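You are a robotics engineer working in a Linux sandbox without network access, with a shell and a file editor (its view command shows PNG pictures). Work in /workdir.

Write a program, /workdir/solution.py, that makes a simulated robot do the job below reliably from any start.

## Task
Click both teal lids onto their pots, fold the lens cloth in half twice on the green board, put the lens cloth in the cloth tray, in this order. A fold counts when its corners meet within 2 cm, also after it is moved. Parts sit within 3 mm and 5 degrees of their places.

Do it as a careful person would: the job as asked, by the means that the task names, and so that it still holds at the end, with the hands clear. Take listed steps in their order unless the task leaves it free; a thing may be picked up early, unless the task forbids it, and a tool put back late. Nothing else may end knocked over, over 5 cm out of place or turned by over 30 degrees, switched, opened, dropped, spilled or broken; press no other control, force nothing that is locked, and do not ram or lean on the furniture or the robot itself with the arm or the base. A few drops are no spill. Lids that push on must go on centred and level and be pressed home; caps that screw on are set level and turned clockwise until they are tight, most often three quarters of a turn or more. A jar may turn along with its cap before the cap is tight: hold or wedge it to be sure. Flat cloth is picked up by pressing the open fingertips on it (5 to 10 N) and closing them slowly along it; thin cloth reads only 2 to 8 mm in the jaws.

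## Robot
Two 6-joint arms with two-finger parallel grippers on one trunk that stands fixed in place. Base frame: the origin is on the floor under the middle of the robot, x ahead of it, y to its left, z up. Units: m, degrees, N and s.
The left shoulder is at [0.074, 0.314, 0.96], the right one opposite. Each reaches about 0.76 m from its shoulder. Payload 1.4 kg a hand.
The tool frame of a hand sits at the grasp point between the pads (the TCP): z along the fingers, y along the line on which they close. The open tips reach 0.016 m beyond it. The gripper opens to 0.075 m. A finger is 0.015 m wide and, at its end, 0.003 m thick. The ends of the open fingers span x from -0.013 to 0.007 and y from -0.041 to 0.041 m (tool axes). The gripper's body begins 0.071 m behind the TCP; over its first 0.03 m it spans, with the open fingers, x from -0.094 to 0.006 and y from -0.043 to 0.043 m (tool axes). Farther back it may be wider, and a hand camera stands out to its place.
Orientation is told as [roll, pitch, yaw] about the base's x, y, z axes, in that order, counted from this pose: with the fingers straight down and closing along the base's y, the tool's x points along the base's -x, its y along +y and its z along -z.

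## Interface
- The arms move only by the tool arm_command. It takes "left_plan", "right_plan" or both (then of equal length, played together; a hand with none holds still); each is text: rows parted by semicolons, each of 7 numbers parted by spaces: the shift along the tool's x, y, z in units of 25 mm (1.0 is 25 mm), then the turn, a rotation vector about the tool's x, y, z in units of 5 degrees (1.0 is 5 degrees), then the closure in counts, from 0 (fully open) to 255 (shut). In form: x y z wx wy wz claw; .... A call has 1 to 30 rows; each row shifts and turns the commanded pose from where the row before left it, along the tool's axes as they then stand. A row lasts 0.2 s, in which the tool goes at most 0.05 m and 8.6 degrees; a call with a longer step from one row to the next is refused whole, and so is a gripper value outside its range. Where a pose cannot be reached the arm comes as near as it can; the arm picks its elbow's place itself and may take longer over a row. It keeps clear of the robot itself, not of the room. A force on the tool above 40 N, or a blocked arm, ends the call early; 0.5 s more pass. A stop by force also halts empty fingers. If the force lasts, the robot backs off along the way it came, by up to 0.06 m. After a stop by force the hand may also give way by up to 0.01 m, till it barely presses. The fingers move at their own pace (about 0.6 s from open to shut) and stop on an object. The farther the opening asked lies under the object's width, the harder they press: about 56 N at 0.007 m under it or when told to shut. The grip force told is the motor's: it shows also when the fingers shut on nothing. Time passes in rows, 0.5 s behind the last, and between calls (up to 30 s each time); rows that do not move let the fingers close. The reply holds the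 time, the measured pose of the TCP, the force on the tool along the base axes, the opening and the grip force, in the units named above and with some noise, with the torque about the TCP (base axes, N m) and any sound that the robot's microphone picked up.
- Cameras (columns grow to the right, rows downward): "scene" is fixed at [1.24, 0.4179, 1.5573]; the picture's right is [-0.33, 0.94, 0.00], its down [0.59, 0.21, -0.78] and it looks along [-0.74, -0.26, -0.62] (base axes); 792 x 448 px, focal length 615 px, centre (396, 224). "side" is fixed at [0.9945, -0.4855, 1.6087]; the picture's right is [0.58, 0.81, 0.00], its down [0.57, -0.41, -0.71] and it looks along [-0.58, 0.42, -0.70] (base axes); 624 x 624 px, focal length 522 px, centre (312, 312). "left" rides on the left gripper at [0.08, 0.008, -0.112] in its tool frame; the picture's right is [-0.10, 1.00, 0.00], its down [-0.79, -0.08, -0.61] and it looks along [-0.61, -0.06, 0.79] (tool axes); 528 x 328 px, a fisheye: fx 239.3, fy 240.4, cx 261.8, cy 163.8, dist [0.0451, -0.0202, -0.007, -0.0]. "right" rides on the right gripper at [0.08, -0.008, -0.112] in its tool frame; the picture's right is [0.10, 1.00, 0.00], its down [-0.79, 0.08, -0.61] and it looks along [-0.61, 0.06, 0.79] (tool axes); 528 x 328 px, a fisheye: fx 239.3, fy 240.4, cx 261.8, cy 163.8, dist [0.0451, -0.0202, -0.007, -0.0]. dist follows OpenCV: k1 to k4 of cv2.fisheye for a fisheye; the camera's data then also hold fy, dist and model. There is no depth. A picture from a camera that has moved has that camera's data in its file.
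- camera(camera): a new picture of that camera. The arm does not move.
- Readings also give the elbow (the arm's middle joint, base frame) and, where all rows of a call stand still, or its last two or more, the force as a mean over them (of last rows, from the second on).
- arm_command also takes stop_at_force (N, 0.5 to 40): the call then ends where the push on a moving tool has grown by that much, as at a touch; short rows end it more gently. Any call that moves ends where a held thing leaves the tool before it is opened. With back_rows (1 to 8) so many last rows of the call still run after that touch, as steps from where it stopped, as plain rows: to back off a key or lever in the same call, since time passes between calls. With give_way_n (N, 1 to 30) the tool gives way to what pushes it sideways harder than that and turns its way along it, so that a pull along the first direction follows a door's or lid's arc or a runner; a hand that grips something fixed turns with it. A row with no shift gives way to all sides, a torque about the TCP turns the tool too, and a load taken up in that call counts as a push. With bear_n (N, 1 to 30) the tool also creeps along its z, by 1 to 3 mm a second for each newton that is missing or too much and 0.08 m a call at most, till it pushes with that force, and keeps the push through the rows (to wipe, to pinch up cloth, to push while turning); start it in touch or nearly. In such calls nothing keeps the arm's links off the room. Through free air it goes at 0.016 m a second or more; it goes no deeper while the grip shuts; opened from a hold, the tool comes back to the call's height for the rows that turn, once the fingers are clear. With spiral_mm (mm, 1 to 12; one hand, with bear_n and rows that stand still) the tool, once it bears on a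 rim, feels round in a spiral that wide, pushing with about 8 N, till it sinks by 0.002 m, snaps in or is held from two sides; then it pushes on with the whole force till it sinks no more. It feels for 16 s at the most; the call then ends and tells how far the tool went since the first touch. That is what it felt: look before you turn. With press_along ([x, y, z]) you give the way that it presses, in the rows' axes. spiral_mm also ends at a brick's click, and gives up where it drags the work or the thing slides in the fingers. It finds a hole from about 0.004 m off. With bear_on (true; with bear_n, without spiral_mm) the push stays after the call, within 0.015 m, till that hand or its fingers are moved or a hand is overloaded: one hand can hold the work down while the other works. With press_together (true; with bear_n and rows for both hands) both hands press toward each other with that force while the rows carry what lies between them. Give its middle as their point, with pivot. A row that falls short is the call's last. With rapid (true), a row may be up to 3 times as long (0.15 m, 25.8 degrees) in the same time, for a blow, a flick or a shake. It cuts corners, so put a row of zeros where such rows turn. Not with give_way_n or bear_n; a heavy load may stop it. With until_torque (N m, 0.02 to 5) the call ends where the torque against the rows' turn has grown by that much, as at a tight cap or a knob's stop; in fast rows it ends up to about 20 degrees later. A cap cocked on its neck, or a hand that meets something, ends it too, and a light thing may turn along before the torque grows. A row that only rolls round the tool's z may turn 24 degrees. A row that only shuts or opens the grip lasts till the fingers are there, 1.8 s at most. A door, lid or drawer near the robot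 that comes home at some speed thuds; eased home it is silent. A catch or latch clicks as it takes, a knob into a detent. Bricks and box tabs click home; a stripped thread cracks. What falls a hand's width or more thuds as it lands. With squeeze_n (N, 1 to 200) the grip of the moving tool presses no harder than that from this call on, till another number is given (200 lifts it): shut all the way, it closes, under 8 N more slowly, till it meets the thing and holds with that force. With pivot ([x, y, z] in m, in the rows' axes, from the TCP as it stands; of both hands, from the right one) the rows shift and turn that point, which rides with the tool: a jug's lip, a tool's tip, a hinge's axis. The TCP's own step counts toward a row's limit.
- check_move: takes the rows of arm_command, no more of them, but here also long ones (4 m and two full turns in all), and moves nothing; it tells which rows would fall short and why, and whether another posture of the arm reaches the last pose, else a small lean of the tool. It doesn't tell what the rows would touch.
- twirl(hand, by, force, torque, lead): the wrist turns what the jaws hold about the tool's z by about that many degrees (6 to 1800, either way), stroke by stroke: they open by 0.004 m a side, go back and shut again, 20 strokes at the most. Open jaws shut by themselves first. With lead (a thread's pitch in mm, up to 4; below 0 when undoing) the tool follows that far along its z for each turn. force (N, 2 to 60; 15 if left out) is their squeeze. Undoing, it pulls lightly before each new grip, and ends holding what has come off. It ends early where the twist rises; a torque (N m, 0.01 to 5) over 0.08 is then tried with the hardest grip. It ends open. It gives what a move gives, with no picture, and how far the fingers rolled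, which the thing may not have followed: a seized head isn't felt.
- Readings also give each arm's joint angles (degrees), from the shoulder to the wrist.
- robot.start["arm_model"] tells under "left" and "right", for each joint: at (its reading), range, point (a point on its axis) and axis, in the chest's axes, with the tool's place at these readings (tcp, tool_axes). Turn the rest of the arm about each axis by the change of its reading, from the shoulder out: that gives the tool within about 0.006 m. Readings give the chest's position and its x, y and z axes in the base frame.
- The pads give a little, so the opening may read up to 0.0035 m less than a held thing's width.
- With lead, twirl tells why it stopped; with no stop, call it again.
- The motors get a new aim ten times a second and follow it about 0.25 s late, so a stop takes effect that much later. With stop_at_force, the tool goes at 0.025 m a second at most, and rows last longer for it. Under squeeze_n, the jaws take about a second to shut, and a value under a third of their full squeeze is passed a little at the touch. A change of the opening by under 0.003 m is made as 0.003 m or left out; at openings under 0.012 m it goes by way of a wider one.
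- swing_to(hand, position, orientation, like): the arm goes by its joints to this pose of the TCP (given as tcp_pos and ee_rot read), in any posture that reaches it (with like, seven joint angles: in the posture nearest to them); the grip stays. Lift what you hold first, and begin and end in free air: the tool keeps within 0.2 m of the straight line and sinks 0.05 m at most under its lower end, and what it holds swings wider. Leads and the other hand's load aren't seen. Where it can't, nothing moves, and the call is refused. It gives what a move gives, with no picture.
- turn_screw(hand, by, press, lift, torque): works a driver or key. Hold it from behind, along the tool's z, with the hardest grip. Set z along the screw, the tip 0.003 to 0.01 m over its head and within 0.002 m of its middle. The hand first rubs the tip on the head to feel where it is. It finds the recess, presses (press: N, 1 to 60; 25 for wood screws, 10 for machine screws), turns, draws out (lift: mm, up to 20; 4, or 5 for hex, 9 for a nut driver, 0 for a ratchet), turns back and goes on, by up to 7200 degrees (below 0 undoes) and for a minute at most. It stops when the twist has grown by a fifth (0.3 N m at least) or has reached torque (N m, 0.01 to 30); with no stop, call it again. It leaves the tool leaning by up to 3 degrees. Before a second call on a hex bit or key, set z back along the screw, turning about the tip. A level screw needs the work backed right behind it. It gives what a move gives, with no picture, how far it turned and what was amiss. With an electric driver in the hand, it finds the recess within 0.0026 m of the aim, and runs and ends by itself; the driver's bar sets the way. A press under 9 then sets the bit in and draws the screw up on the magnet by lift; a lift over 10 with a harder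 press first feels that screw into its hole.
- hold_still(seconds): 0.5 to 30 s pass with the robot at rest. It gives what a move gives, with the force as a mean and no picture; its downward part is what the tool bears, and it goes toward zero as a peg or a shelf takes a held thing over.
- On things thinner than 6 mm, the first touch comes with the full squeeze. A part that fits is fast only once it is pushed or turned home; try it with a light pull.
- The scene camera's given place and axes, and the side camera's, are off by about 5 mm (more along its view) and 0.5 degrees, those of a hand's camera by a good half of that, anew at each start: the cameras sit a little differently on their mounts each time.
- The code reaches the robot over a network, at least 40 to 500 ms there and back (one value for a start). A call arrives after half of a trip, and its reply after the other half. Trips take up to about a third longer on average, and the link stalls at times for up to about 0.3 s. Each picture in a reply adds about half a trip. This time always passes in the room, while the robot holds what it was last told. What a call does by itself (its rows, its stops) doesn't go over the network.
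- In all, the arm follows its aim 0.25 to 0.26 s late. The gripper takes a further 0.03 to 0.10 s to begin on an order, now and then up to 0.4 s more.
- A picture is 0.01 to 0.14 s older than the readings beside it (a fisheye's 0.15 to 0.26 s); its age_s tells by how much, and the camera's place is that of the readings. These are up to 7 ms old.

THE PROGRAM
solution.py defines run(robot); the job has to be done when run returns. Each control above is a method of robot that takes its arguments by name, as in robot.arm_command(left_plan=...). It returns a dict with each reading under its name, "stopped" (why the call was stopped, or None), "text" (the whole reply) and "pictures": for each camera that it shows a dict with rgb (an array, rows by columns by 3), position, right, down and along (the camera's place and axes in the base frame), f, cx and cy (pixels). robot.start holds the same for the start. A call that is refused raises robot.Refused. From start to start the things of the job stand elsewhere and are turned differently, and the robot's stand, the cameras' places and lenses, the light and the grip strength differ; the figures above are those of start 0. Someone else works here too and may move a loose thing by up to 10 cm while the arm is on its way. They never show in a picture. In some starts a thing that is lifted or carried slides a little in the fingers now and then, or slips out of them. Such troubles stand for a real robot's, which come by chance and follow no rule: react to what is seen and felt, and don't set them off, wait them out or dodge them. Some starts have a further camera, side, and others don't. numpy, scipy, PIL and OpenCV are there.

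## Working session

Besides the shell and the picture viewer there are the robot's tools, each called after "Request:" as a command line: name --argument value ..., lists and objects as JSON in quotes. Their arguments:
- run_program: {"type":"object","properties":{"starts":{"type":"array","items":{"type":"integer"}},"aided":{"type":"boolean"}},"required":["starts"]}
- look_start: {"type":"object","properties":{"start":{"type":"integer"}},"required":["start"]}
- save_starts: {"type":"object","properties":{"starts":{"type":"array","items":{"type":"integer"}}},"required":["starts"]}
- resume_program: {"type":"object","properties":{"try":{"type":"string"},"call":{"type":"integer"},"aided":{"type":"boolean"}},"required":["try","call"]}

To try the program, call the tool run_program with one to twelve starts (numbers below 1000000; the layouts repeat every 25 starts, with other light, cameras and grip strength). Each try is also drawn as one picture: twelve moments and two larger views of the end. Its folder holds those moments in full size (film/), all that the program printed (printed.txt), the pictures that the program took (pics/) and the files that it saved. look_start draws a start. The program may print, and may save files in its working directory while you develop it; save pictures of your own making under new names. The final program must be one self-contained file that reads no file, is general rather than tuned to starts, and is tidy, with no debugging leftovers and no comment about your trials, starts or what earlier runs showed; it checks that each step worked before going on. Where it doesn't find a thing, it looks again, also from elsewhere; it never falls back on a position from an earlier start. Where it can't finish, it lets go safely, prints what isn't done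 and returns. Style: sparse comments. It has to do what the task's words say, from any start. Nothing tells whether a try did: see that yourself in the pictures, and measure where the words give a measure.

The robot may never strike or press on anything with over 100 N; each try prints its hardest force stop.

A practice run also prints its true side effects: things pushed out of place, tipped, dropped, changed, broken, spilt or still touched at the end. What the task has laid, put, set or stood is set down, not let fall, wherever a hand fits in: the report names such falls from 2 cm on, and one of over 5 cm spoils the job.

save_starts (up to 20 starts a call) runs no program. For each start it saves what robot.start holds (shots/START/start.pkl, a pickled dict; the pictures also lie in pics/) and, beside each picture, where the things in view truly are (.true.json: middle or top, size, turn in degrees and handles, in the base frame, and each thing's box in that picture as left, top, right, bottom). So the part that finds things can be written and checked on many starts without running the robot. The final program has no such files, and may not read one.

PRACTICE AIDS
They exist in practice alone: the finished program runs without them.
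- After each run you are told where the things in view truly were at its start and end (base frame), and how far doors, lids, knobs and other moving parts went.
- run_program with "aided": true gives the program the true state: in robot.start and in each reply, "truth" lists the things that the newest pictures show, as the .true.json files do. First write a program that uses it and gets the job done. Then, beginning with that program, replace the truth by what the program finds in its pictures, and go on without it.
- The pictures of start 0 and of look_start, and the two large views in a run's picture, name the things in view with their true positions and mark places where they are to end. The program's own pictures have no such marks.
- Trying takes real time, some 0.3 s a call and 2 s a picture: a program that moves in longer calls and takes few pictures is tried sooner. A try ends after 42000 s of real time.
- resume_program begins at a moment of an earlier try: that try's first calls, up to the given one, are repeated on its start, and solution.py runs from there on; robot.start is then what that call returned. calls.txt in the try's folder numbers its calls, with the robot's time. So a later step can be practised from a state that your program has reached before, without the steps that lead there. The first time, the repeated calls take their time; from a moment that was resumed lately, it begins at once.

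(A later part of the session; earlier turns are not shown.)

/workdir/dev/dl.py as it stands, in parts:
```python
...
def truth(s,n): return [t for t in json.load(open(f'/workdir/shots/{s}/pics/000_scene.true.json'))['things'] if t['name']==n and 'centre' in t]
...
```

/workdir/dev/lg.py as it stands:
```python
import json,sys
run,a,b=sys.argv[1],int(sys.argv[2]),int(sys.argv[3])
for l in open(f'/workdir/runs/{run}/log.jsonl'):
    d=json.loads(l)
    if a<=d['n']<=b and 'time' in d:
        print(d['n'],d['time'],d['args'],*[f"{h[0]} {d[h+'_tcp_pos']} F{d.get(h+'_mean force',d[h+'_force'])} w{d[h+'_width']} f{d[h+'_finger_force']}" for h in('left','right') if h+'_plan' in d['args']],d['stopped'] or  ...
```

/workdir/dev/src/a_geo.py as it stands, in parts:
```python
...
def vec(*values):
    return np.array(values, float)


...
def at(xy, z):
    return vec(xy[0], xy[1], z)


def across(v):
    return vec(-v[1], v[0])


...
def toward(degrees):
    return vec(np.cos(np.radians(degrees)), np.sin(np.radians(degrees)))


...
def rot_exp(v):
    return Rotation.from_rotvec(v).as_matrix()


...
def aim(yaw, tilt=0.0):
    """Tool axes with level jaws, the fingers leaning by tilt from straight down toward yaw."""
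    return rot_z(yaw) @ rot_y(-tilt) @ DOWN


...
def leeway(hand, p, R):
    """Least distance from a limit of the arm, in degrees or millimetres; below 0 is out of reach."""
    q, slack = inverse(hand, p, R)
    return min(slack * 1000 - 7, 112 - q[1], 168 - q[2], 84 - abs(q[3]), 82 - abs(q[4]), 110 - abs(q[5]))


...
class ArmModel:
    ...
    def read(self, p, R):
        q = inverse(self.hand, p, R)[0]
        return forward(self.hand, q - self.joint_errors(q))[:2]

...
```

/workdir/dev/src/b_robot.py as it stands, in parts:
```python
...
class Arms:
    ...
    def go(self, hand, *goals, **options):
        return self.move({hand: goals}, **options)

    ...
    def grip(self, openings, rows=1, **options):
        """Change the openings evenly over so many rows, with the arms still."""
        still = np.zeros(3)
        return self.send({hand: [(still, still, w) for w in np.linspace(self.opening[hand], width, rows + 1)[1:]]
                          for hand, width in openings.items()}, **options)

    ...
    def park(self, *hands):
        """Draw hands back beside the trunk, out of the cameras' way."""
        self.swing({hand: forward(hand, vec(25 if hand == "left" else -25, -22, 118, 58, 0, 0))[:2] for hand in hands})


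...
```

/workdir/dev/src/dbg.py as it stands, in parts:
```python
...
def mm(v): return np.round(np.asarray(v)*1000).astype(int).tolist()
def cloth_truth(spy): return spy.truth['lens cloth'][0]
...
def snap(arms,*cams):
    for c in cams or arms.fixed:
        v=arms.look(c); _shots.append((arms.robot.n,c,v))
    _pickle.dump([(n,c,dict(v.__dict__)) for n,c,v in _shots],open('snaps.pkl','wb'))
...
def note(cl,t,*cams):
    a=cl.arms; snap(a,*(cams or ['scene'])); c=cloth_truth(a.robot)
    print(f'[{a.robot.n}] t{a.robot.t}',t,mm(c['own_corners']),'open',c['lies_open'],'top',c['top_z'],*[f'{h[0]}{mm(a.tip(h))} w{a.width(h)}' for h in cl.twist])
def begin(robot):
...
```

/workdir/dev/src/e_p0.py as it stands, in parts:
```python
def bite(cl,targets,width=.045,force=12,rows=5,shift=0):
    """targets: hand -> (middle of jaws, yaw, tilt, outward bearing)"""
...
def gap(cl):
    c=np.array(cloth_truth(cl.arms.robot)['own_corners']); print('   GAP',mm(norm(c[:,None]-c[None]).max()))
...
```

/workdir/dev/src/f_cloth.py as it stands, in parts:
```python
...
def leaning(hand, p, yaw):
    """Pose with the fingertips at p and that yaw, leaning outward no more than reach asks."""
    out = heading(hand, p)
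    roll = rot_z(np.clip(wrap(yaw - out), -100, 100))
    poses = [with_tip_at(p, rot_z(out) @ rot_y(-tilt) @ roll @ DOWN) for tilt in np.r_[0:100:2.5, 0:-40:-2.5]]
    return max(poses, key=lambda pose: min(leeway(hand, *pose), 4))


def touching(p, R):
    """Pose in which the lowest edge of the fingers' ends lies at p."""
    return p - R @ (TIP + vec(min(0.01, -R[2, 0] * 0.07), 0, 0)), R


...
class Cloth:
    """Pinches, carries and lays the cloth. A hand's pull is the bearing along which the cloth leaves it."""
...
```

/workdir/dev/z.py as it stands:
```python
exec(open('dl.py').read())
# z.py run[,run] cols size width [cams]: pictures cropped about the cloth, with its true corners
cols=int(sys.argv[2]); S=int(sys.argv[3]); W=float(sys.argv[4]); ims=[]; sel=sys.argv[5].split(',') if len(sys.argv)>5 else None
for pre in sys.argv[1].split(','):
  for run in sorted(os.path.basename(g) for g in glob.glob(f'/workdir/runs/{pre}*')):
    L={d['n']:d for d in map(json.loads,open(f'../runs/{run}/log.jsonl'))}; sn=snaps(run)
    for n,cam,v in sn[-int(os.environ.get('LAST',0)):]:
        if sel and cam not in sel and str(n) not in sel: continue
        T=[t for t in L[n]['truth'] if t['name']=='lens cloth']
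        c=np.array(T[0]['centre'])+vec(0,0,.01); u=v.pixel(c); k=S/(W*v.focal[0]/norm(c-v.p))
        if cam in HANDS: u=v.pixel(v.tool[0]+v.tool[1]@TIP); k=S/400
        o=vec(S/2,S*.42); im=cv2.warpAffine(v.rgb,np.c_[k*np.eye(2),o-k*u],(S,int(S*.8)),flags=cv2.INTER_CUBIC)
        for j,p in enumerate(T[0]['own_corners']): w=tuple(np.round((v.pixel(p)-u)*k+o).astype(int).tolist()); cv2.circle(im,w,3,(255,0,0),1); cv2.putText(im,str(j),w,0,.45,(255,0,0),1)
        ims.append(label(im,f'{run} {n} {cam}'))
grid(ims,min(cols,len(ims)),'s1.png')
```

View /workdir/dev/s1.png

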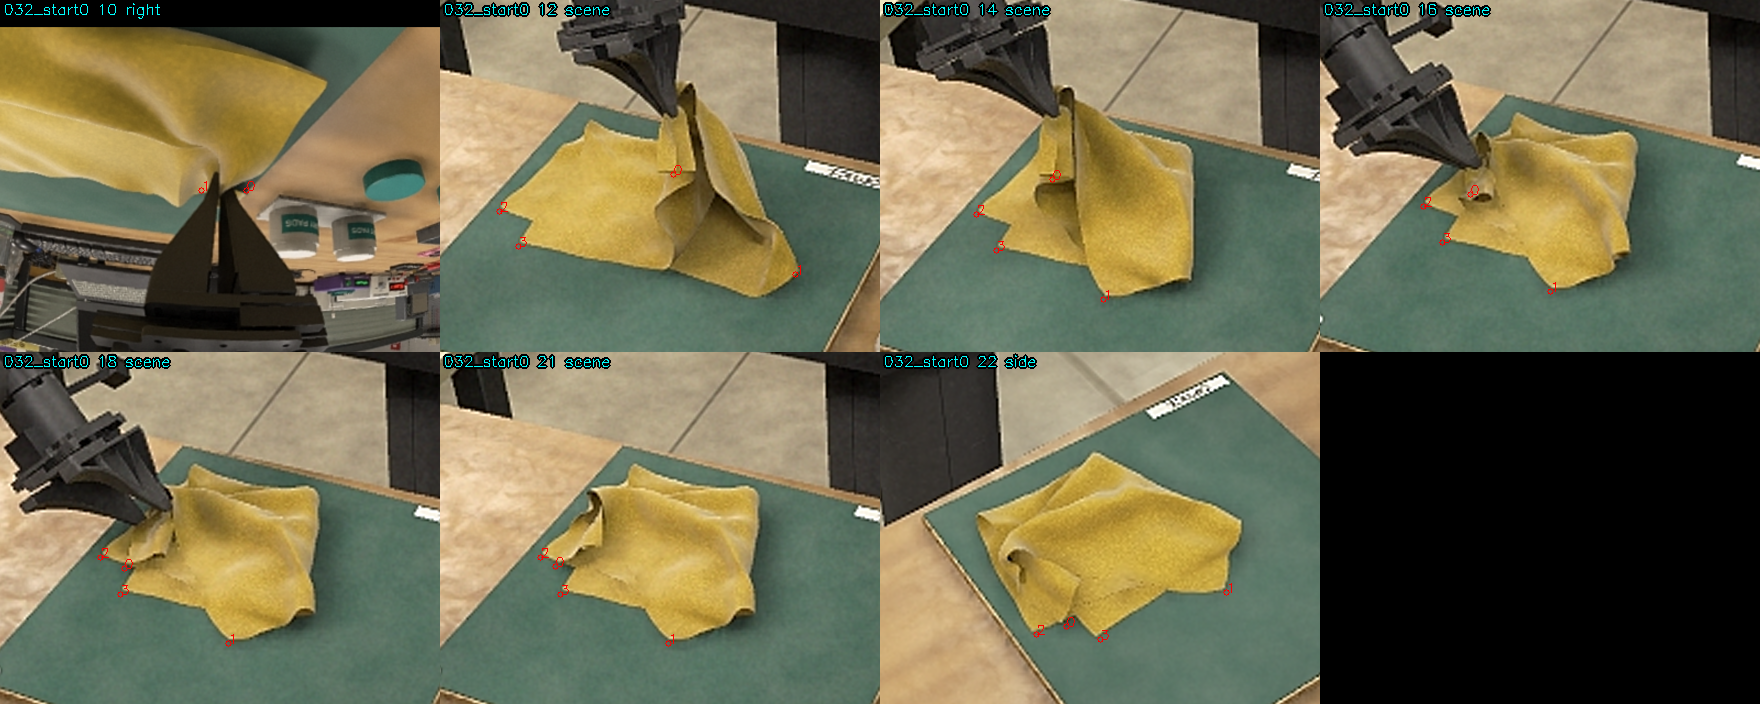

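```bash
cd /workdir/dev; cat > src/e_p.py <<'EOF'
def run(robot):
    arms,board=begin(robot); cl=Cloth(arms,board); h='right'
    P,Rs=bite(cl,{h:(vec(.362,-.004),-2,30,90)},width=.05,force=8); snap(arms,h); p=P[h]
    T=lambda d,t:touching(p+np.array(d),aim(-2,t))
    arms.go(h,T((.01,0,.06),22),step=.02,rest=1); note(cl,'up','scene')
    arms.go(h,T((.04,0,.14),5),step=.02,rest=1); note(cl,'up','scene')
    arms.go(h,T((.07,0,.26),-10),T((.07,-.15,.26),-10),step=.03,rest=3); note(cl,'hang','scene','side')
    arms.go(h,T((.07,.0,.13),0),T((.07,.15,.008),25),step=.03,rest=1); note(cl,'laid','scene')
    arms.grip({h:.03},3); arms.go(h,T((.07,.15,.08),25)); cl.twist={}; arms.park(h); note(cl,'quarter','scene','side'); gap(cl)
EOF
./b e_p0.py e_p.py
```

```text
built
```

Request:
resume_program --try "023_start0" --call 69 --aided true

```text
start 0: the program ran to its end; ended at 160 s after 23 calls; force stops 0; side effects: none; picture: runs/033_start0/film.png
truly, at the start (base frame, m): lens pad holder middle [0.554, 0.279, 0.774], turned -89.0 degrees; teal lid middle [0.434, 0.369, 0.756], turned -79.0 degrees; teal lid middle [0.454, 0.281, 0.756], turned -73.0 degrees; lens cloth middle [0.469, -0.308, 0.77], its own corners [[0.567, -0.278, 0.751], [0.519, -0.367, 0.751], [0.489, -0.356, 0.781], [0.36, -0.224, 0.751]], 30% lying open; green board top [0.494, -0.007, 0.762], turned -92.0 degrees; cloth tray top [0.45, 0.581, 0.754], turned -89.0 degrees; green board middle [0.494, -0.007, 0.756], turned -92.0 degrees; cloth tray middle [0.45, 0.581, 0.76], turned -89.0 degrees
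truly, at the end (base frame, m): lens pad holder middle [0.554, 0.279, 0.774], turned -89.0 degrees; teal lid middle [0.434, 0.369, 0.756], turned -79.0 degrees; teal lid middle [0.454, 0.281, 0.756], turned -73.0 degrees; lens cloth middle [0.439, -0.016, 0.772], its own corners [[0.465, 0.096, 0.763], [0.472, 0.09, 0.763], [0.442, -0.084, 0.763], [0.461, -0.079, 0.764]], 26% lying open; green board top [0.494, -0.007, 0.762], turned -92.0 degrees; cloth tray top [0.45, 0.581, 0.754], turned -89.0 degrees; antistatic bag middle [0.38, -0.56, 0.761], turned -100.0 degrees; cloth tray middle [0.45, 0.581, 0.76], turned -89.0 degrees; grey instrument box middle [0.215, -0.725, 0.845], turned -86.0 degrees; antistatic bag middle [0.55, -0.535, 0.77], turned -78.0 degrees; stubby power driver middle [0.493, -0.675, 0.772], turned -28.0 degrees; relay middle [0.649, -0.296, 0.765], turned -82.0 degrees; capacitor middle [0.664, -0.379, 0.77], turned -82.0 degrees; terminal block middle [0.657, -0.338, 0.76], turned -82.0 degrees
[6] bite right yaw -2 off [0, 1, 4] [2, 2, 4] w 0.002 
[11] t147.6 up [[503, 145, 763], [507, 137, 763], [475, -166, 763], [482, -156, 764]] open 0.44 top 0.837 r[396, -3, 827] w0.002
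[13] t149.7 up [[475, 104, 764], [480, 97, 763], [441, -116, 763], [452, -109, 764]] open 0.25 top 0.908 r[424, -1, 901] w0.002
[16] t150.8 hang [[466, 96, 763], [472, 90, 763], [442, -84, 763], [462, -79, 764]] open 0.21 top 0.924 r[439, 10, 908] w0.002
[18] t152.2 laid [[467, 96, 763], [472, 90, 763], [442, -84, 763], [462, -79, 764]] open 0.2 top 0.914 r[441, 6, 902] w0.002
[23] t159.7 quarter [[465, 96, 763], [472, 90, 763], [442, -84, 763], [461, -79, 764]] open 0.26 top 0.795
   GAP 181
```

```bash
cd /workdir/dev; python3 z.py 033 4 440 .4
```

```text
(no output)
```

View /workdir/dev/s1.png

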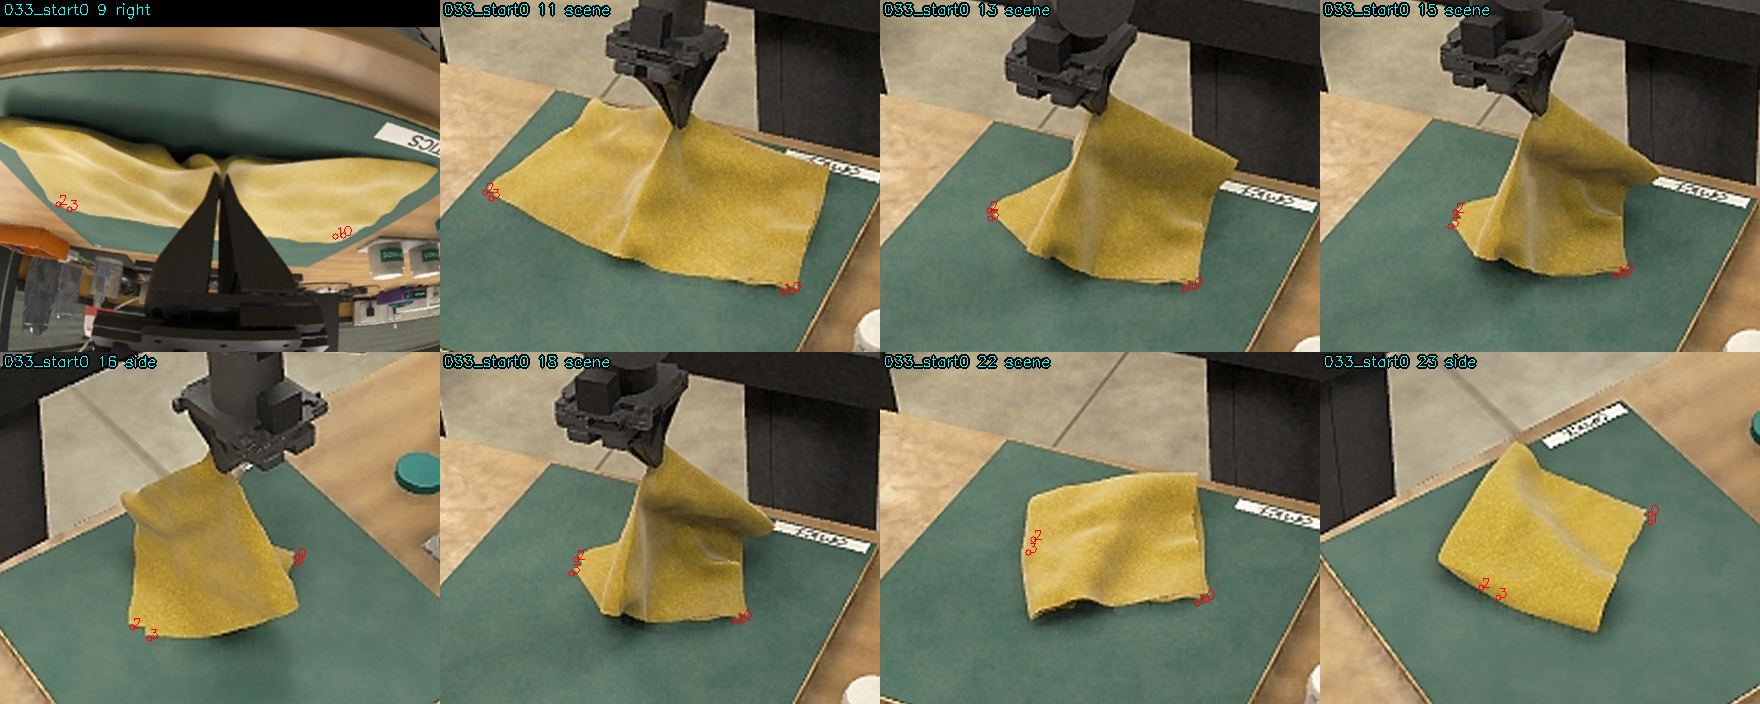

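```bash
cd /workdir/dev; python3 lg.py 033_start0 10 19 | cut -c1-330; python3 - <<'EOF'
import os; os.environ['MODS']='a_geo b_robot d_see f_cloth'
exec(open('dl.py').read())
for z in (.83,.9,.96,1.02):
  print(z,[round(leeway('right',*touching(vec(.42,-.05,z),aim(0,t)))) for t in (-10,0,10,20,30,40,50)])
EOF
```

```text
10 147.6 {'right_plan': 4} r [0.3933, 0.0088, 0.8399] F[-0.1, 0.4, -1.0] w0.002 f19.5  
12 149.7 {'right_plan': 6} r [0.426, 0.0095, 0.9138] F[-3.7, -2.6, -0.6] w0.002 f19.2  
14 150.8 {'right_plan': 13} r [0.4405, 0.0194, 0.9214] F[-2.8, -1.5, -2.2] w0.002 f19.5  
17 152.2 {'right_plan': 10} r [0.443, 0.0161, 0.9149] F[2.1, 0.5, -0.5] w0.002 f19.5  
19 153.9 {'right_plan': 3} r [0.4419, 0.0146, 0.9164] F[-1.05, -0.88, -1.28] w0.0299 f0.1  
0.83 [2, 17, 30, 45, 58, 55, 45]
0.9 [-19, 2, 16, 30, 44, 57, 49]
0.96 [-31, -22, 0, 17, 31, 44, 49]
1.02 [-61, -43, -22, -1, 16, 31, 45]
```

```bash
cd /workdir/dev; cat > src/e_p.py <<'EOF'
def run(robot):
    arms,board=begin(robot); cl=Cloth(arms,board); h='right'
    P,Rs=bite(cl,{h:(vec(.362,-.004),-2,38,90)},width=.05,force=8); p=P[h]
    T=lambda d,t:touching(p+np.array(d),aim(-2,t))
    arms.go(h,T((.01,0,.06),30),T((.05,0,.14),15),T((.09,0,.2),15),step=.02,rest=1); note(cl,'up','scene')
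    arms.go(h,T((.09,0,.26),25),T((.09,-.15,.26),25),step=.03,rest=3); note(cl,'hang','scene','side')
    arms.go(h,T((.08,.0,.13),25),step=.03,rest=1); note(cl,'mid','scene')
    arms.go(h,T((.07,.15,.008),33),step=.03,rest=1); note(cl,'laid','scene')
    arms.grip({h:.03},3); arms.go(h,T((.07,.15,.08),33)); cl.twist={}; arms.park(h); note(cl,'quarter','scene','side'); gap(cl)
EOF
./b e_p0.py e_p.py
```

```text
built
```

Request:
resume_program --try "023_start0" --call 69 --aided true

```text
start 0: the program ran to its end; ended at 158 s after 22 calls; force stops 0; side effects: none; picture: runs/034_start0/film.png
truly, at the start (base frame, m): lens pad holder middle [0.554, 0.279, 0.774], turned -89.0 degrees; teal lid middle [0.434, 0.369, 0.756], turned -79.0 degrees; teal lid middle [0.454, 0.281, 0.756], turned -73.0 degrees; lens cloth middle [0.469, -0.308, 0.77], its own corners [[0.567, -0.278, 0.751], [0.519, -0.367, 0.751], [0.489, -0.356, 0.781], [0.36, -0.224, 0.751]], 30% lying open; green board top [0.494, -0.007, 0.762], turned -92.0 degrees; cloth tray top [0.45, 0.581, 0.754], turned -89.0 degrees; green board middle [0.494, -0.007, 0.756], turned -92.0 degrees; cloth tray middle [0.45, 0.581, 0.76], turned -89.0 degrees
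truly, at the end (base frame, m): lens pad holder middle [0.554, 0.279, 0.774], turned -89.0 degrees; teal lid middle [0.434, 0.369, 0.756], turned -79.0 degrees; teal lid middle [0.454, 0.281, 0.756], turned -73.0 degrees; lens cloth middle [0.467, 0.06, 0.779], its own corners [[0.518, 0.036, 0.763], [0.462, 0.058, 0.762], [0.464, -0.042, 0.763], [0.501, -0.029, 0.764]], 22% lying open; green board top [0.494, -0.007, 0.762], turned -92.0 degrees; cloth tray top [0.45, 0.581, 0.754], turned -89.0 degrees; antistatic bag middle [0.38, -0.56, 0.761], turned -100.0 degrees; cloth tray middle [0.45, 0.581, 0.76], turned -89.0 degrees; grey instrument box middle [0.215, -0.725, 0.845], turned -86.0 degrees; antistatic bag middle [0.55, -0.535, 0.77], turned -78.0 degrees; stubby power driver middle [0.493, -0.675, 0.772], turned -28.0 degrees; relay middle [0.649, -0.296, 0.765], turned -82.0 degrees; capacitor middle [0.664, -0.379, 0.77], turned -82.0 degrees; terminal block middle [0.657, -0.338, 0.76], turned -82.0 degrees
[6] bite right yaw -2 off [1, 2, 4] [2, 2, 4] w 0.0016 
[10] t143.9 up [[508, 45, 763], [471, 53, 763], [463, -57, 763], [500, -54, 763]] open 0.15 top 0.94 r[492, 9, 977] w0.0016
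[13] t145.1 hang [[518, 39, 763], [471, 53, 763], [482, -34, 763], [523, -19, 763]] open 0.13 top 0.969 r[492, 9, 962] w0.0016
[15] t147.0 mid [[516, 37, 763], [462, 57, 763], [482, -41, 763], [508, -30, 765]] open 0.14 top 0.932 r[419, -33, 887] w0.0016
[17] t149.8 laid [[518, 35, 763], [462, 58, 762], [463, -40, 763], [499, -28, 763]] open 0.22 top 0.803 r[462, 151, 786] w0.0016
[22] t157.4 quarter [[518, 36, 763], [462, 58, 762], [464, -42, 763], [501, -29, 764]] open 0.22 top 0.806
   GAP 100
```

```bash
cd /workdir/dev; python3 z.py 034 4 440 .4
```

```text
(no output)
```

View /workdir/dev/s1.png

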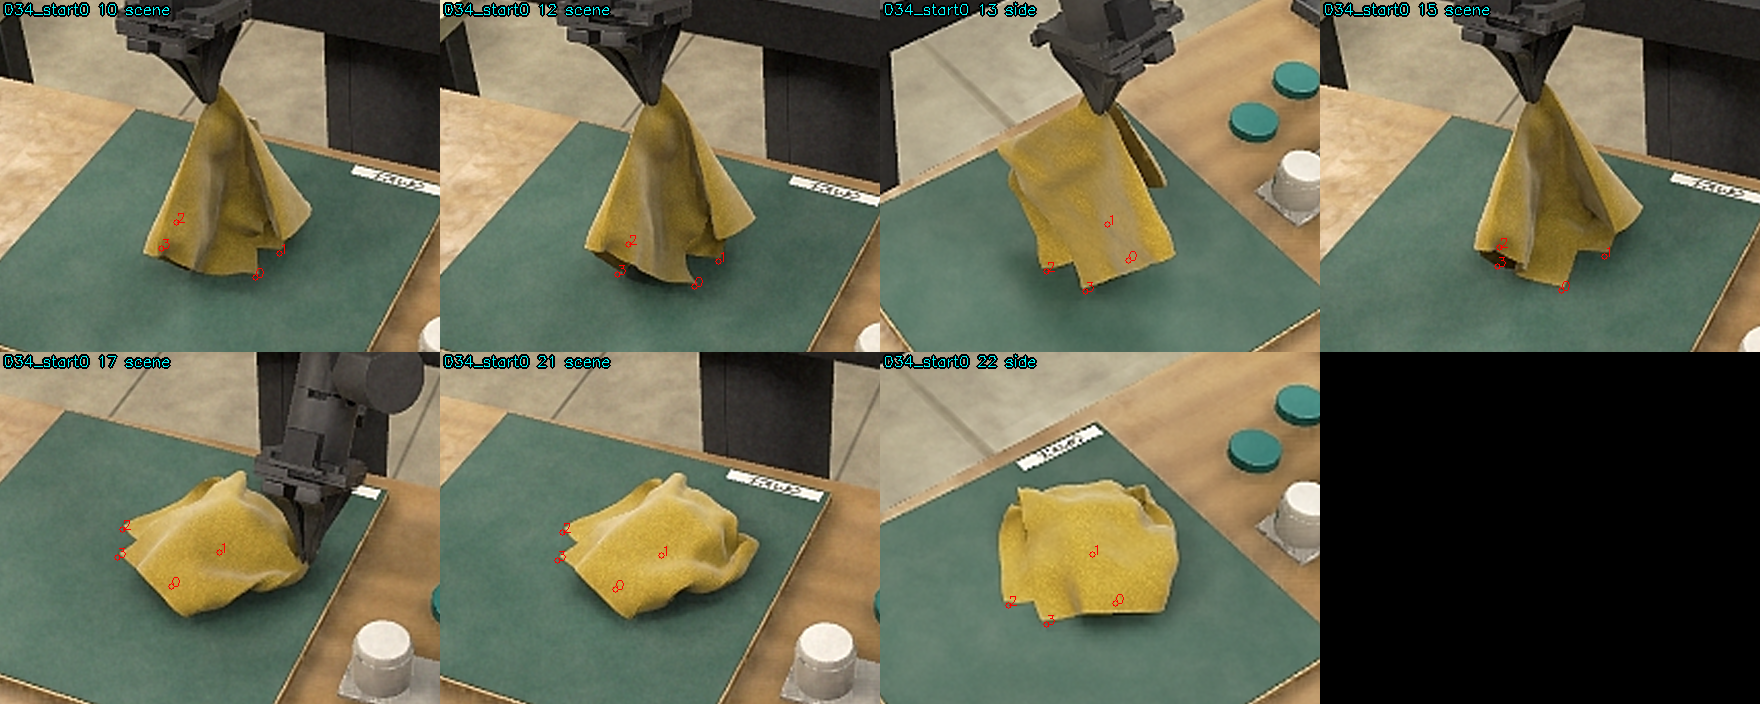

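```bash
cd /workdir/dev; cat t14.py; python3 t14.py; python3 -c "
exec(open('dl.py').read())
for n in ('lens pad holder','cloth tray','green board'): print(truth(0,n))"
```

```text
exec(open('dl.py').read())
for s in range(25):
    b=[t for t in truth(s,'green board')][0]; c=truth(s,'lens cloth')[0]; t=truth(s,'cloth tray')[0]; h=truth(s,'lens pad holder')[0]
    B=Board(b['centre'][:2],wrap(b['yaw'],90))
    rl=[norm(B.place((x,.13))-BASE['left'][:2]) for x in(-.14,0,.14)]; rr=[norm(B.place((x,-.13))-BASE['right'][:2]) for x in(-.14,0,.14)]
    print(s,mm(b['centre'][:2]),round(B.yaw),'L',mm(rl),'R',mm(rr),'cloth',mm(B.local(c['centre'])),'c3',mm(B.local(c['own_corners'][3])),'holder',mm(B.local(h['centre'])),'tray',mm(B.local(t['centre'])),'side' in start(s)['pictures'])
0 [494, -7] -2 L [345, 473, 606] R [335, 459, 591] cloth [-14, -302] c3 [-126, -222] holder [50, 288] tray [-64, 586] True
1 [519, -55] -2 L [391, 515, 646] R [337, 469, 605] cloth [-62, -384] c3 [-164, -320] holder [42, 264] tray [-52, 506] True
2 [541, 52] 1 L [360, 493, 629] R [408, 532, 662] cloth [-71, -360] c3 [-201, -323] holder [35, 257] tray [-62, 514] True
3 [461, -84] -1 L [364, 477, 601] R [273, 408, 545] cloth [-48, -321] c3 [-148, -263] holder [31, 288] tray [-80, 561] True
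4 [468, -102] 6 L [384, 480, 593] R [287, 427, 567] cloth [-82, -301] c3 [-176, -183] holder [74, 309] tray [-25, 558] True
5 [454, -82] 5 L [359, 458, 575] R [277, 415, 554] cloth [-56, -334] c3 [-104, -199] holder [52, 299] tray [12, 540] True
6 [501, -119] 1 L [417, 525, 646] R [307, 446, 586] cloth [-21, -281] c3 [-84, -209] holder [68, 282] tray [-43, 510] True
7 [566, -145] -3 L [484, 602, 728] R [361, 500, 639] cloth [-57, -266] c3 [-152, -212] holder [9, 306] tray [-63, 553] True
8 [514, -88] -2 L [407, 526, 654] R [322, 457, 594] cloth [-25, -313] c3 [-91, -198] holder [24, 283] tray [-55, 530] True
9 [524, -128] -1 L [440, 553, 677] R [325, 464, 603] cloth [-46, -260] c3 [-136, -193] holder [18, 281] tray [-55, 559] True
10 [500, 39] -3 L [331, 466, 603] R [365, 481, 608] cloth [0, -315] c3 [-88, -251] holder [18, 283] tray [-53, 503] True
11 [504, -162] -3 L [450, 560, 681] R [298, 437, 577] cloth [-17, -330] c3 [-97, -234] holder [53, 313] tray [-51, 518] True
12 [511, -67] -7 L [395, 524, 657] R [320, 447, 581] cloth [6, -304] c3 [-123, -263] holder [4, 301] tray [-123, 500] True
13 [518, -159] -4 L [458, 571, 695] R [310, 449, 589] cloth [-17, -284] c3 [-133, -224] holder [28, 305] tray [-62, 555] True
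14 [469, -78] 4 L [367, 471, 590] R [290, 428, 567] cloth [-76, -277] c3 [-188, -215] holder [57, 318] tray [14, 546] True
15 [561, -125] 0 L [466, 581, 706] R [364, 503, 643] cloth [-77, -292] c3 [-202, -222] holder [64, 300] tray [-41, 539] True
16 [469, -115] 1 L [392, 497, 615] R [276, 415, 554] cloth [-52, -294] c3 [-163, -205] holder [42, 287] tray [-47, 531] True
17 [567, -198] -6 L [520, 638, 763] R [354, 494, 634] cloth [18, -279] c3 [-66, -216] holder [14, 343] tray [-86, 550] True
18 [501, -21] -3 L [359, 487, 620] R [333, 459, 591] cloth [8, -285] c3 [-70, -210] holder [16, 277] tray [-38, 533] True
19 [461, -132] -4 L [398, 509, 632] R [257, 394, 532] cloth [-29, -323] c3 [-147, -269] holder [14, 308] tray [-85, 529] True
20 [520, -65] -5 L [400, 527, 659] R [331, 461, 595] cloth [-36, -289] c3 [-112, -229] holder [8, 305] tray [-102, 531] True
21 [546, -179] -3 L [491, 604, 726] R [339, 479, 619] cloth [-20, -330] c3 [-107, -252] holder [31, 285] tray [-27, 515] True
22 [494, -142] 1 L [429, 533, 650] R [297, 437, 577] cloth [-29, -328] c3 [-106, -265] holder [80, 319] tray [-16, 550] True
23 [446, -136] 0 L [393, 493, 609] R [248, 387, 527] cloth [-31, -308] c3 [-92, -202] holder [47, 303] tray [-46, 520] True
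24 [526, -183] 0 L [481, 585, 701] R [326, 466, 606] cloth [-61, -331] c3 [-138, -234] holder [44, 277] tray [-65, 531] True
[{'name': 'lens pad holder', 'centre': [0.554, 0.279, 0.774], 'size': [0.14, 0.06, 0.048], 'yaw': -89.0, 'tilt': 0, 'foot_top_z': [0.75, 0.798], 'box': [410, 310, 498, 368]}]
[{'name': 'cloth tray', 'centre': [0.45, 0.581, 0.76], 'size': [0.23, 0.23, 0.02], 'yaw': -89.0, 'tilt': 0, 'foot_top_z': [0.75, 0.77], 'box': [566, 278, 725, 419]}]
[{'name': 'green board', 'centre': [0.494, -0.007, 0.756], 'size': [0.36, 0.34, 0.012], 'yaw': -92.0, 'tilt': 0, 'foot_top_z': [0.75, 0.762], 'box': [181, 209, 435, 380]}]
```

```bash
cd /workdir/dev; tail -3 ../runs/031_start0/calls.txt | cut -c1-200; cat >> src/e_p0.py <<'EOF'
def rel(cl):
    c=np.array(cloth_truth(cl.arms.robot)['own_corners']); print('   rel',mm(c[:,:2]-c[:,:2].mean(0)))
EOF
cat > src/e_p.py <<'EOF'
def run(robot):
    arms,board=begin(robot); cl=Cloth(arms,board); h='left'; note(cl,'start'); rel(cl)
    P,Rs=bite(cl,{h:(vec(.44,.147),-2,10,90)},width=.045,force=10); p=P[h]; note(cl,'bit','side'); rel(cl)
    T=lambda y,z:leaning(h,vec(.44,y,z),-2)
    arms.go(h,T(.2,.83),T(.25,.9),step=.025,rest=1); note(cl,'up','scene'); rel(cl)
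    arms.go(h,T(.3,.96),T(.46,.96),step=.025,rest=2); note(cl,'hang','scene','side'); rel(cl)
    arms.go(h,T(.52,.91),T(.665,.775),step=.025,rest=1); note(cl,'laid','scene'); rel(cl)
    arms.grip({h:.03},3); arms.go(h,T(.665,.86)); cl.twist={}; arms.park(h); note(cl,'tray','scene','side'); rel(cl)
EOF
./b e_p0.py e_p.py
```

```text
88 158.3 s arm_command
89 158.4 s camera
90 158.7 s camera
built
```

Request:
resume_program --try "031_start0" --call 90 --aided true

```text
start 0: the program ran to its end; ended at 197 s after 22 calls; force stops 0; side effects: none; picture: runs/035_start0/film.png
truly, at the start (base frame, m): lens pad holder middle [0.554, 0.279, 0.774], turned -89.0 degrees; teal lid middle [0.434, 0.369, 0.756], turned -79.0 degrees; teal lid middle [0.454, 0.281, 0.756], turned -73.0 degrees; lens cloth middle [0.469, -0.308, 0.77], its own corners [[0.567, -0.278, 0.751], [0.519, -0.367, 0.751], [0.489, -0.356, 0.781], [0.36, -0.224, 0.751]], 30% lying open; green board top [0.494, -0.007, 0.762], turned -92.0 degrees; cloth tray top [0.45, 0.581, 0.754], turned -89.0 degrees; green board middle [0.494, -0.007, 0.756], turned -92.0 degrees; cloth tray middle [0.45, 0.581, 0.76], turned -89.0 degrees
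truly, at the end (base frame, m): lens pad holder middle [0.554, 0.279, 0.774], turned -89.0 degrees; teal lid middle [0.434, 0.369, 0.756], turned -79.0 degrees; teal lid middle [0.454, 0.281, 0.756], turned -73.0 degrees; lens cloth middle [0.447, 0.067, 0.766], its own corners [[0.516, 0.033, 0.763], [0.512, 0.034, 0.764], [0.518, -0.031, 0.763], [0.547, -0.015, 0.763]], 32% lying open; green board top [0.494, -0.007, 0.762], turned -92.0 degrees; cloth tray top [0.45, 0.581, 0.754], turned -89.0 degrees; antistatic bag middle [0.38, -0.56, 0.761], turned -100.0 degrees; cloth tray middle [0.45, 0.581, 0.76], turned -89.0 degrees; grey instrument box middle [0.215, -0.725, 0.845], turned -86.0 degrees; antistatic bag middle [0.55, -0.535, 0.77], turned -78.0 degrees; stubby power driver middle [0.493, -0.675, 0.772], turned -28.0 degrees; relay middle [0.649, -0.296, 0.765], turned -82.0 degrees; capacitor middle [0.664, -0.379, 0.77], turned -82.0 degrees; terminal block middle [0.657, -0.338, 0.76], turned -82.0 degrees
[1] t0 start [[516, 33, 763], [512, 34, 764], [518, -32, 763], [548, -17, 763]] open 0.31 top 0.79
   rel [[-8, 28], [-12, 30], [-6, -37], [24, -22]]
[7] bite left yaw -2 off [0, 0, 3] [0, -7, 3] w 0.0 
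[10] t181.4 bit [[516, 33, 763], [512, 34, 764], [518, -31, 763], [547, -15, 763]] open 0.32 top 0.786 l[457, 145, 787] w0.0
   rel [[-7, 28], [-11, 29], [-5, -36], [24, -20]]
[12] t184.0 up [[516, 33, 763], [512, 34, 764], [518, -31, 763], [547, -15, 763]] open 0.32 top 0.786 l[440, 253, 896] w0.0
   rel [[-7, 28], [-11, 29], [-5, -36], [24, -20]]
[15] t187.4 hang [[516, 33, 763], [512, 34, 764], [518, -31, 763], [547, -15, 763]] open 0.32 top 0.786 l[440, 458, 963] w0.0
   rel [[-7, 28], [-11, 29], [-5, -36], [24, -20]]
[17] t191.2 laid [[516, 33, 763], [512, 34, 764], [518, -31, 763], [547, -15, 763]] open 0.32 top 0.786 l[439, 663, 778] w0.0
   rel [[-7, 28], [-11, 29], [-5, -36], [24, -20]]
[22] t196.7 tray [[516, 33, 763], [512, 34, 764], [518, -31, 763], [547, -15, 763]] open 0.32 top 0.786
   rel [[-7, 28], [-11, 29], [-5, -36], [24, -20]]
```

```bash
cd /workdir/dev; python3 z.py 035 5 360 .36
```

```text
(no output)
```

View /workdir/dev/s1.png

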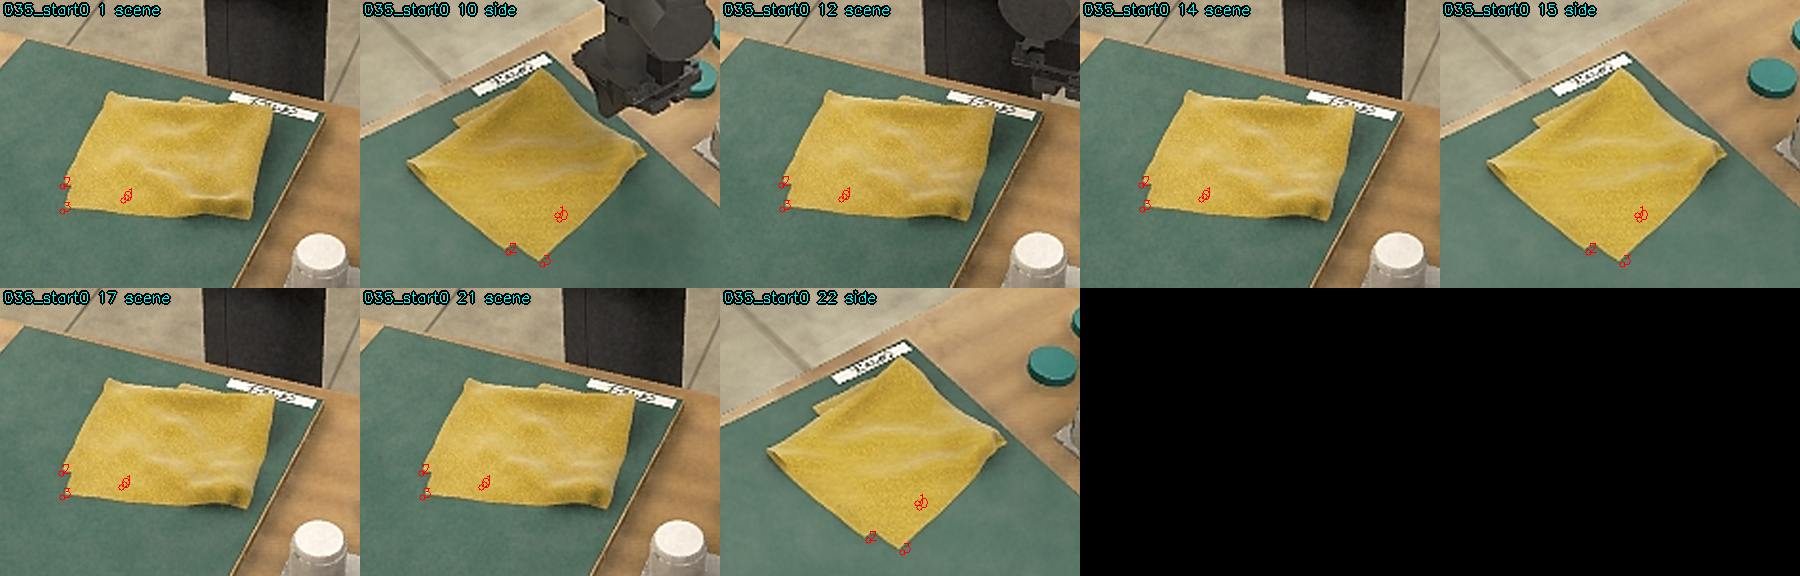

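```bash
cd /workdir/dev; sed -i 's/vec(.44,.147),-2,10,90)},width=.045/vec(.44,.125),-2,10,90)},width=.055/' src/e_p.py; ./b e_p0.py e_p.py
```

```text
built
```

Request:
resume_program --try "031_start0" --call 90 --aided true

```text
start 0: the program ran to its end; ended at 194 s after 23 calls; force stops 0; side effects: none; picture: runs/036_start0/film.png
truly, at the start (base frame, m): lens pad holder middle [0.554, 0.279, 0.774], turned -89.0 degrees; teal lid middle [0.434, 0.369, 0.756], turned -79.0 degrees; teal lid middle [0.454, 0.281, 0.756], turned -73.0 degrees; lens cloth middle [0.469, -0.308, 0.77], its own corners [[0.567, -0.278, 0.751], [0.519, -0.367, 0.751], [0.489, -0.356, 0.781], [0.36, -0.224, 0.751]], 30% lying open; green board top [0.494, -0.007, 0.762], turned -92.0 degrees; cloth tray top [0.45, 0.581, 0.754], turned -89.0 degrees; green board middle [0.494, -0.007, 0.756], turned -92.0 degrees; cloth tray middle [0.45, 0.581, 0.76], turned -89.0 degrees
truly, at the end (base frame, m): lens pad holder middle [0.554, 0.279, 0.774], turned -89.0 degrees; teal lid middle [0.434, 0.369, 0.756], turned -79.0 degrees; teal lid middle [0.454, 0.281, 0.756], turned -73.0 degrees; lens cloth middle [0.439, 0.612, 0.759], its own corners [[0.5, 0.565, 0.755], [0.498, 0.57, 0.755], [0.504, 0.505, 0.755], [0.53, 0.521, 0.755]], 32% lying open; green board top [0.494, -0.007, 0.762], turned -92.0 degrees; cloth tray top [0.45, 0.581, 0.754], turned -89.0 degrees; antistatic bag middle [0.38, -0.56, 0.761], turned -100.0 degrees; cloth tray middle [0.45, 0.581, 0.76], turned -89.0 degrees; grey instrument box middle [0.215, -0.725, 0.845], turned -86.0 degrees; antistatic bag middle [0.55, -0.535, 0.77], turned -78.0 degrees; stubby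 power driver middle [0.493, -0.675, 0.772], turned -28.0 degrees; relay middle [0.649, -0.296, 0.765], turned -82.0 degrees; capacitor middle [0.664, -0.379, 0.77], turned -82.0 degrees; terminal block middle [0.657, -0.338, 0.76], turned -82.0 degrees
[1] t0 start [[516, 33, 763], [512, 34, 764], [518, -32, 763], [548, -17, 763]] open 0.31 top 0.79
   rel [[-8, 28], [-12, 30], [-6, -37], [24, -22]]
[8] bite left yaw -2 off [0, 0, 3] [0, 2, 3] w 0.0029 
[11] t177.4 bit [[516, 33, 763], [512, 35, 763], [513, -28, 763], [541, -8, 763]] open 0.28 top 0.812 l[457, 125, 786] w0.0029
   rel [[-4, 25], [-8, 27], [-7, -36], [21, -16]]
[13] t180.1 up [[485, 247, 770], [484, 230, 793], [491, 208, 751], [516, 207, 755]] open 0.11 top 0.918 l[440, 248, 894] w0.0029
   rel [[-9, 24], [-10, 7], [-3, -15], [22, -16]]
[16] t183.7 hang [[502, 468, 843], [496, 443, 864], [509, 437, 805], [533, 427, 826]] open 0.08 top 0.98 l[441, 460, 960] w0.0029
   rel [[-8, 24], [-14, -1], [-1, -7], [23, -17]]
[18] t187.5 laid [[500, 565, 755], [498, 570, 755], [504, 505, 755], [530, 522, 755]] open 0.29 top 0.799 l[442, 662, 775] w0.0029
   rel [[-8, 24], [-10, 29], [-4, -35], [22, -18]]
[23] t193.2 tray [[500, 565, 755], [498, 570, 755], [504, 505, 755], [530, 521, 755]] open 0.32 top 0.782
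   rel [[-8, 25], [-10, 30], [-4, -35], [22, -19]]
```

```bash
cd /workdir/dev; LAST=7 python3 z.py 036 4 400 .36
```

```text
(no output)
```

View /workdir/dev/s1.png

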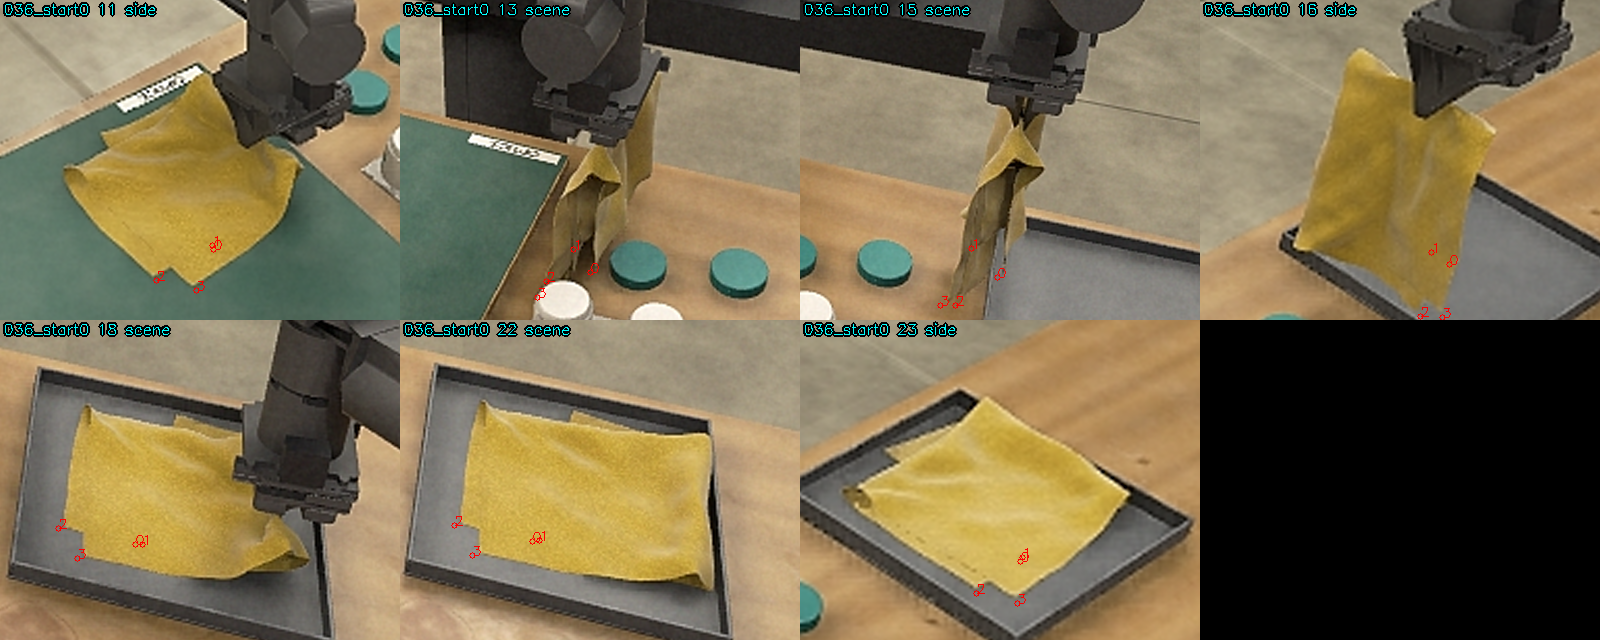

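```bash
cd /workdir/dev; cat >> src/e_p0.py <<'EOF'
def lean(h,p,yaw,roll=0,way=90,least=0):
    """fingertips at p; rolled so that the fingers point against the bearing way"""
    Q=rot_exp(at(across(toward(way)),0)*np.radians(roll))
    poses=[touching(p,Q@aim(yaw,t)) for t in np.arange(least,70,2.5)]
    return max(poses,key=lambda q:min(leeway(h,*q),4))
EOF
cat > src/e_p.py <<'EOF'
def run(robot):
    arms,board=begin(robot); cl=Cloth(arms,board); h='right'
    P,Rs=bite(cl,{h:(vec(.362,-.004),-2,15,90)},width=.05,force=8); p=P[h]
    T=lambda d,t:touching(p+np.array(d),aim(-2,t))
    arms.go(h,T((.01,0,.06),15),T((.03,0,.11),15),step=.02,rest=1); note(cl,'up','scene')
    arms.go(h,T((.005,0,.04),15),step=.02,rest=1); note(cl,'down','scene')
    arms.grip({h:.03},3); arms.go(h,T((.0,0,.1),15)); cl.twist={}; arms.park(h); note(cl,'ridge','scene','side')
    P,Rs=bite(cl,{h:(vec(.432,-.008),-2,10,90)},width=.07,force=8); p=P[h]; snap(arms,h)
    arms.go(h,*[lean(h,p+d,-2) for d in(vec(0,0,.1),vec(0,0,.19),vec(0,-.1,.19))],step=.025,rest=3); note(cl,'hang','scene','side')
    arms.go(h,*[lean(h,p+vec(0,-.1+.24*t,.19-.178*t),-2) for t in(.5,1)],step=.025,rest=1); note(cl,'laid','scene')
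    arms.grip({h:.03},3); arms.go(h,lean(h,p+vec(0,.14,.09),-2)); cl.twist={}; arms.park(h); note(cl,'quarter','scene','side'); gap(cl)
EOF
./b e_p0.py e_p.py
```

```text
built
```

Request:
resume_program --try "023_start0" --call 69 --aided true

```text
start 0: the program ran to its end; ended at 188 s after 37 calls; force stops 0; side effects: none; picture: runs/037_start0/film.png
truly, at the start (base frame, m): lens pad holder middle [0.554, 0.279, 0.774], turned -89.0 degrees; teal lid middle [0.434, 0.369, 0.756], turned -79.0 degrees; teal lid middle [0.454, 0.281, 0.756], turned -73.0 degrees; lens cloth middle [0.469, -0.308, 0.77], its own corners [[0.567, -0.278, 0.751], [0.519, -0.367, 0.751], [0.489, -0.356, 0.781], [0.36, -0.224, 0.751]], 30% lying open; green board top [0.494, -0.007, 0.762], turned -92.0 degrees; cloth tray top [0.45, 0.581, 0.754], turned -89.0 degrees; green board middle [0.494, -0.007, 0.756], turned -92.0 degrees; cloth tray middle [0.45, 0.581, 0.76], turned -89.0 degrees
truly, at the end (base frame, m): lens pad holder middle [0.554, 0.279, 0.774], turned -89.0 degrees; teal lid middle [0.434, 0.369, 0.756], turned -79.0 degrees; teal lid middle [0.454, 0.281, 0.756], turned -73.0 degrees; lens cloth middle [0.453, 0.112, 0.772], its own corners [[0.509, 0.058, 0.763], [0.485, 0.01, 0.768], [0.509, 0.013, 0.763], [0.516, 0.045, 0.764]], 26% lying open; green board top [0.494, -0.007, 0.762], turned -92.0 degrees; cloth tray top [0.45, 0.581, 0.754], turned -89.0 degrees; antistatic bag middle [0.38, -0.56, 0.761], turned -100.0 degrees; cloth tray middle [0.45, 0.581, 0.76], turned -89.0 degrees; grey instrument box middle [0.215, -0.725, 0.845], turned -86.0 degrees; antistatic bag middle [0.55, -0.535, 0.77], turned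 -78.0 degrees; stubby power driver middle [0.493, -0.675, 0.772], turned -28.0 degrees; relay middle [0.649, -0.296, 0.765], turned -82.0 degrees; capacitor middle [0.664, -0.379, 0.77], turned -82.0 degrees; terminal block middle [0.657, -0.338, 0.76], turned -82.0 degrees
[6] bite right yaw -2 off [0, 1, 4] [1, 1, 4] w 0.0018 
[10] t138.9 up [[493, 112, 771], [496, 121, 763], [459, -141, 763], [473, -128, 764]] open 0.32 top 0.882 r[416, -3, 873] w0.0018
[12] t140.9 down [[493, 113, 771], [496, 121, 763], [459, -141, 763], [472, -128, 764]] open 0.34 top 0.817 r[392, -2, 803] w0.0018
[17] t152.0 ridge [[493, 113, 771], [496, 121, 763], [459, -141, 763], [472, -128, 764]] open 0.34 top 0.819
[24] bite right yaw -2 off [2, 1, 3] [1, 0, 3] w 0.0023 
[30] t172.1 hang [[495, -100, 849], [465, -114, 815], [483, -128, 818], [488, -135, 849]] open 0.09 top 1.01 r[455, -108, 947] w0.0023
[32] t175.9 laid [[508, 58, 763], [486, 10, 769], [509, 15, 763], [514, 47, 766]] open 0.17 top 0.853 r[457, 131, 789] w0.0023
[37] t187.7 quarter [[509, 58, 763], [485, 10, 768], [509, 13, 763], [516, 45, 764]] open 0.26 top 0.804
   GAP 54
```

```bash
cd /workdir/dev; python3 z.py 037 5 360 .38
```

```text
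(no output)
```

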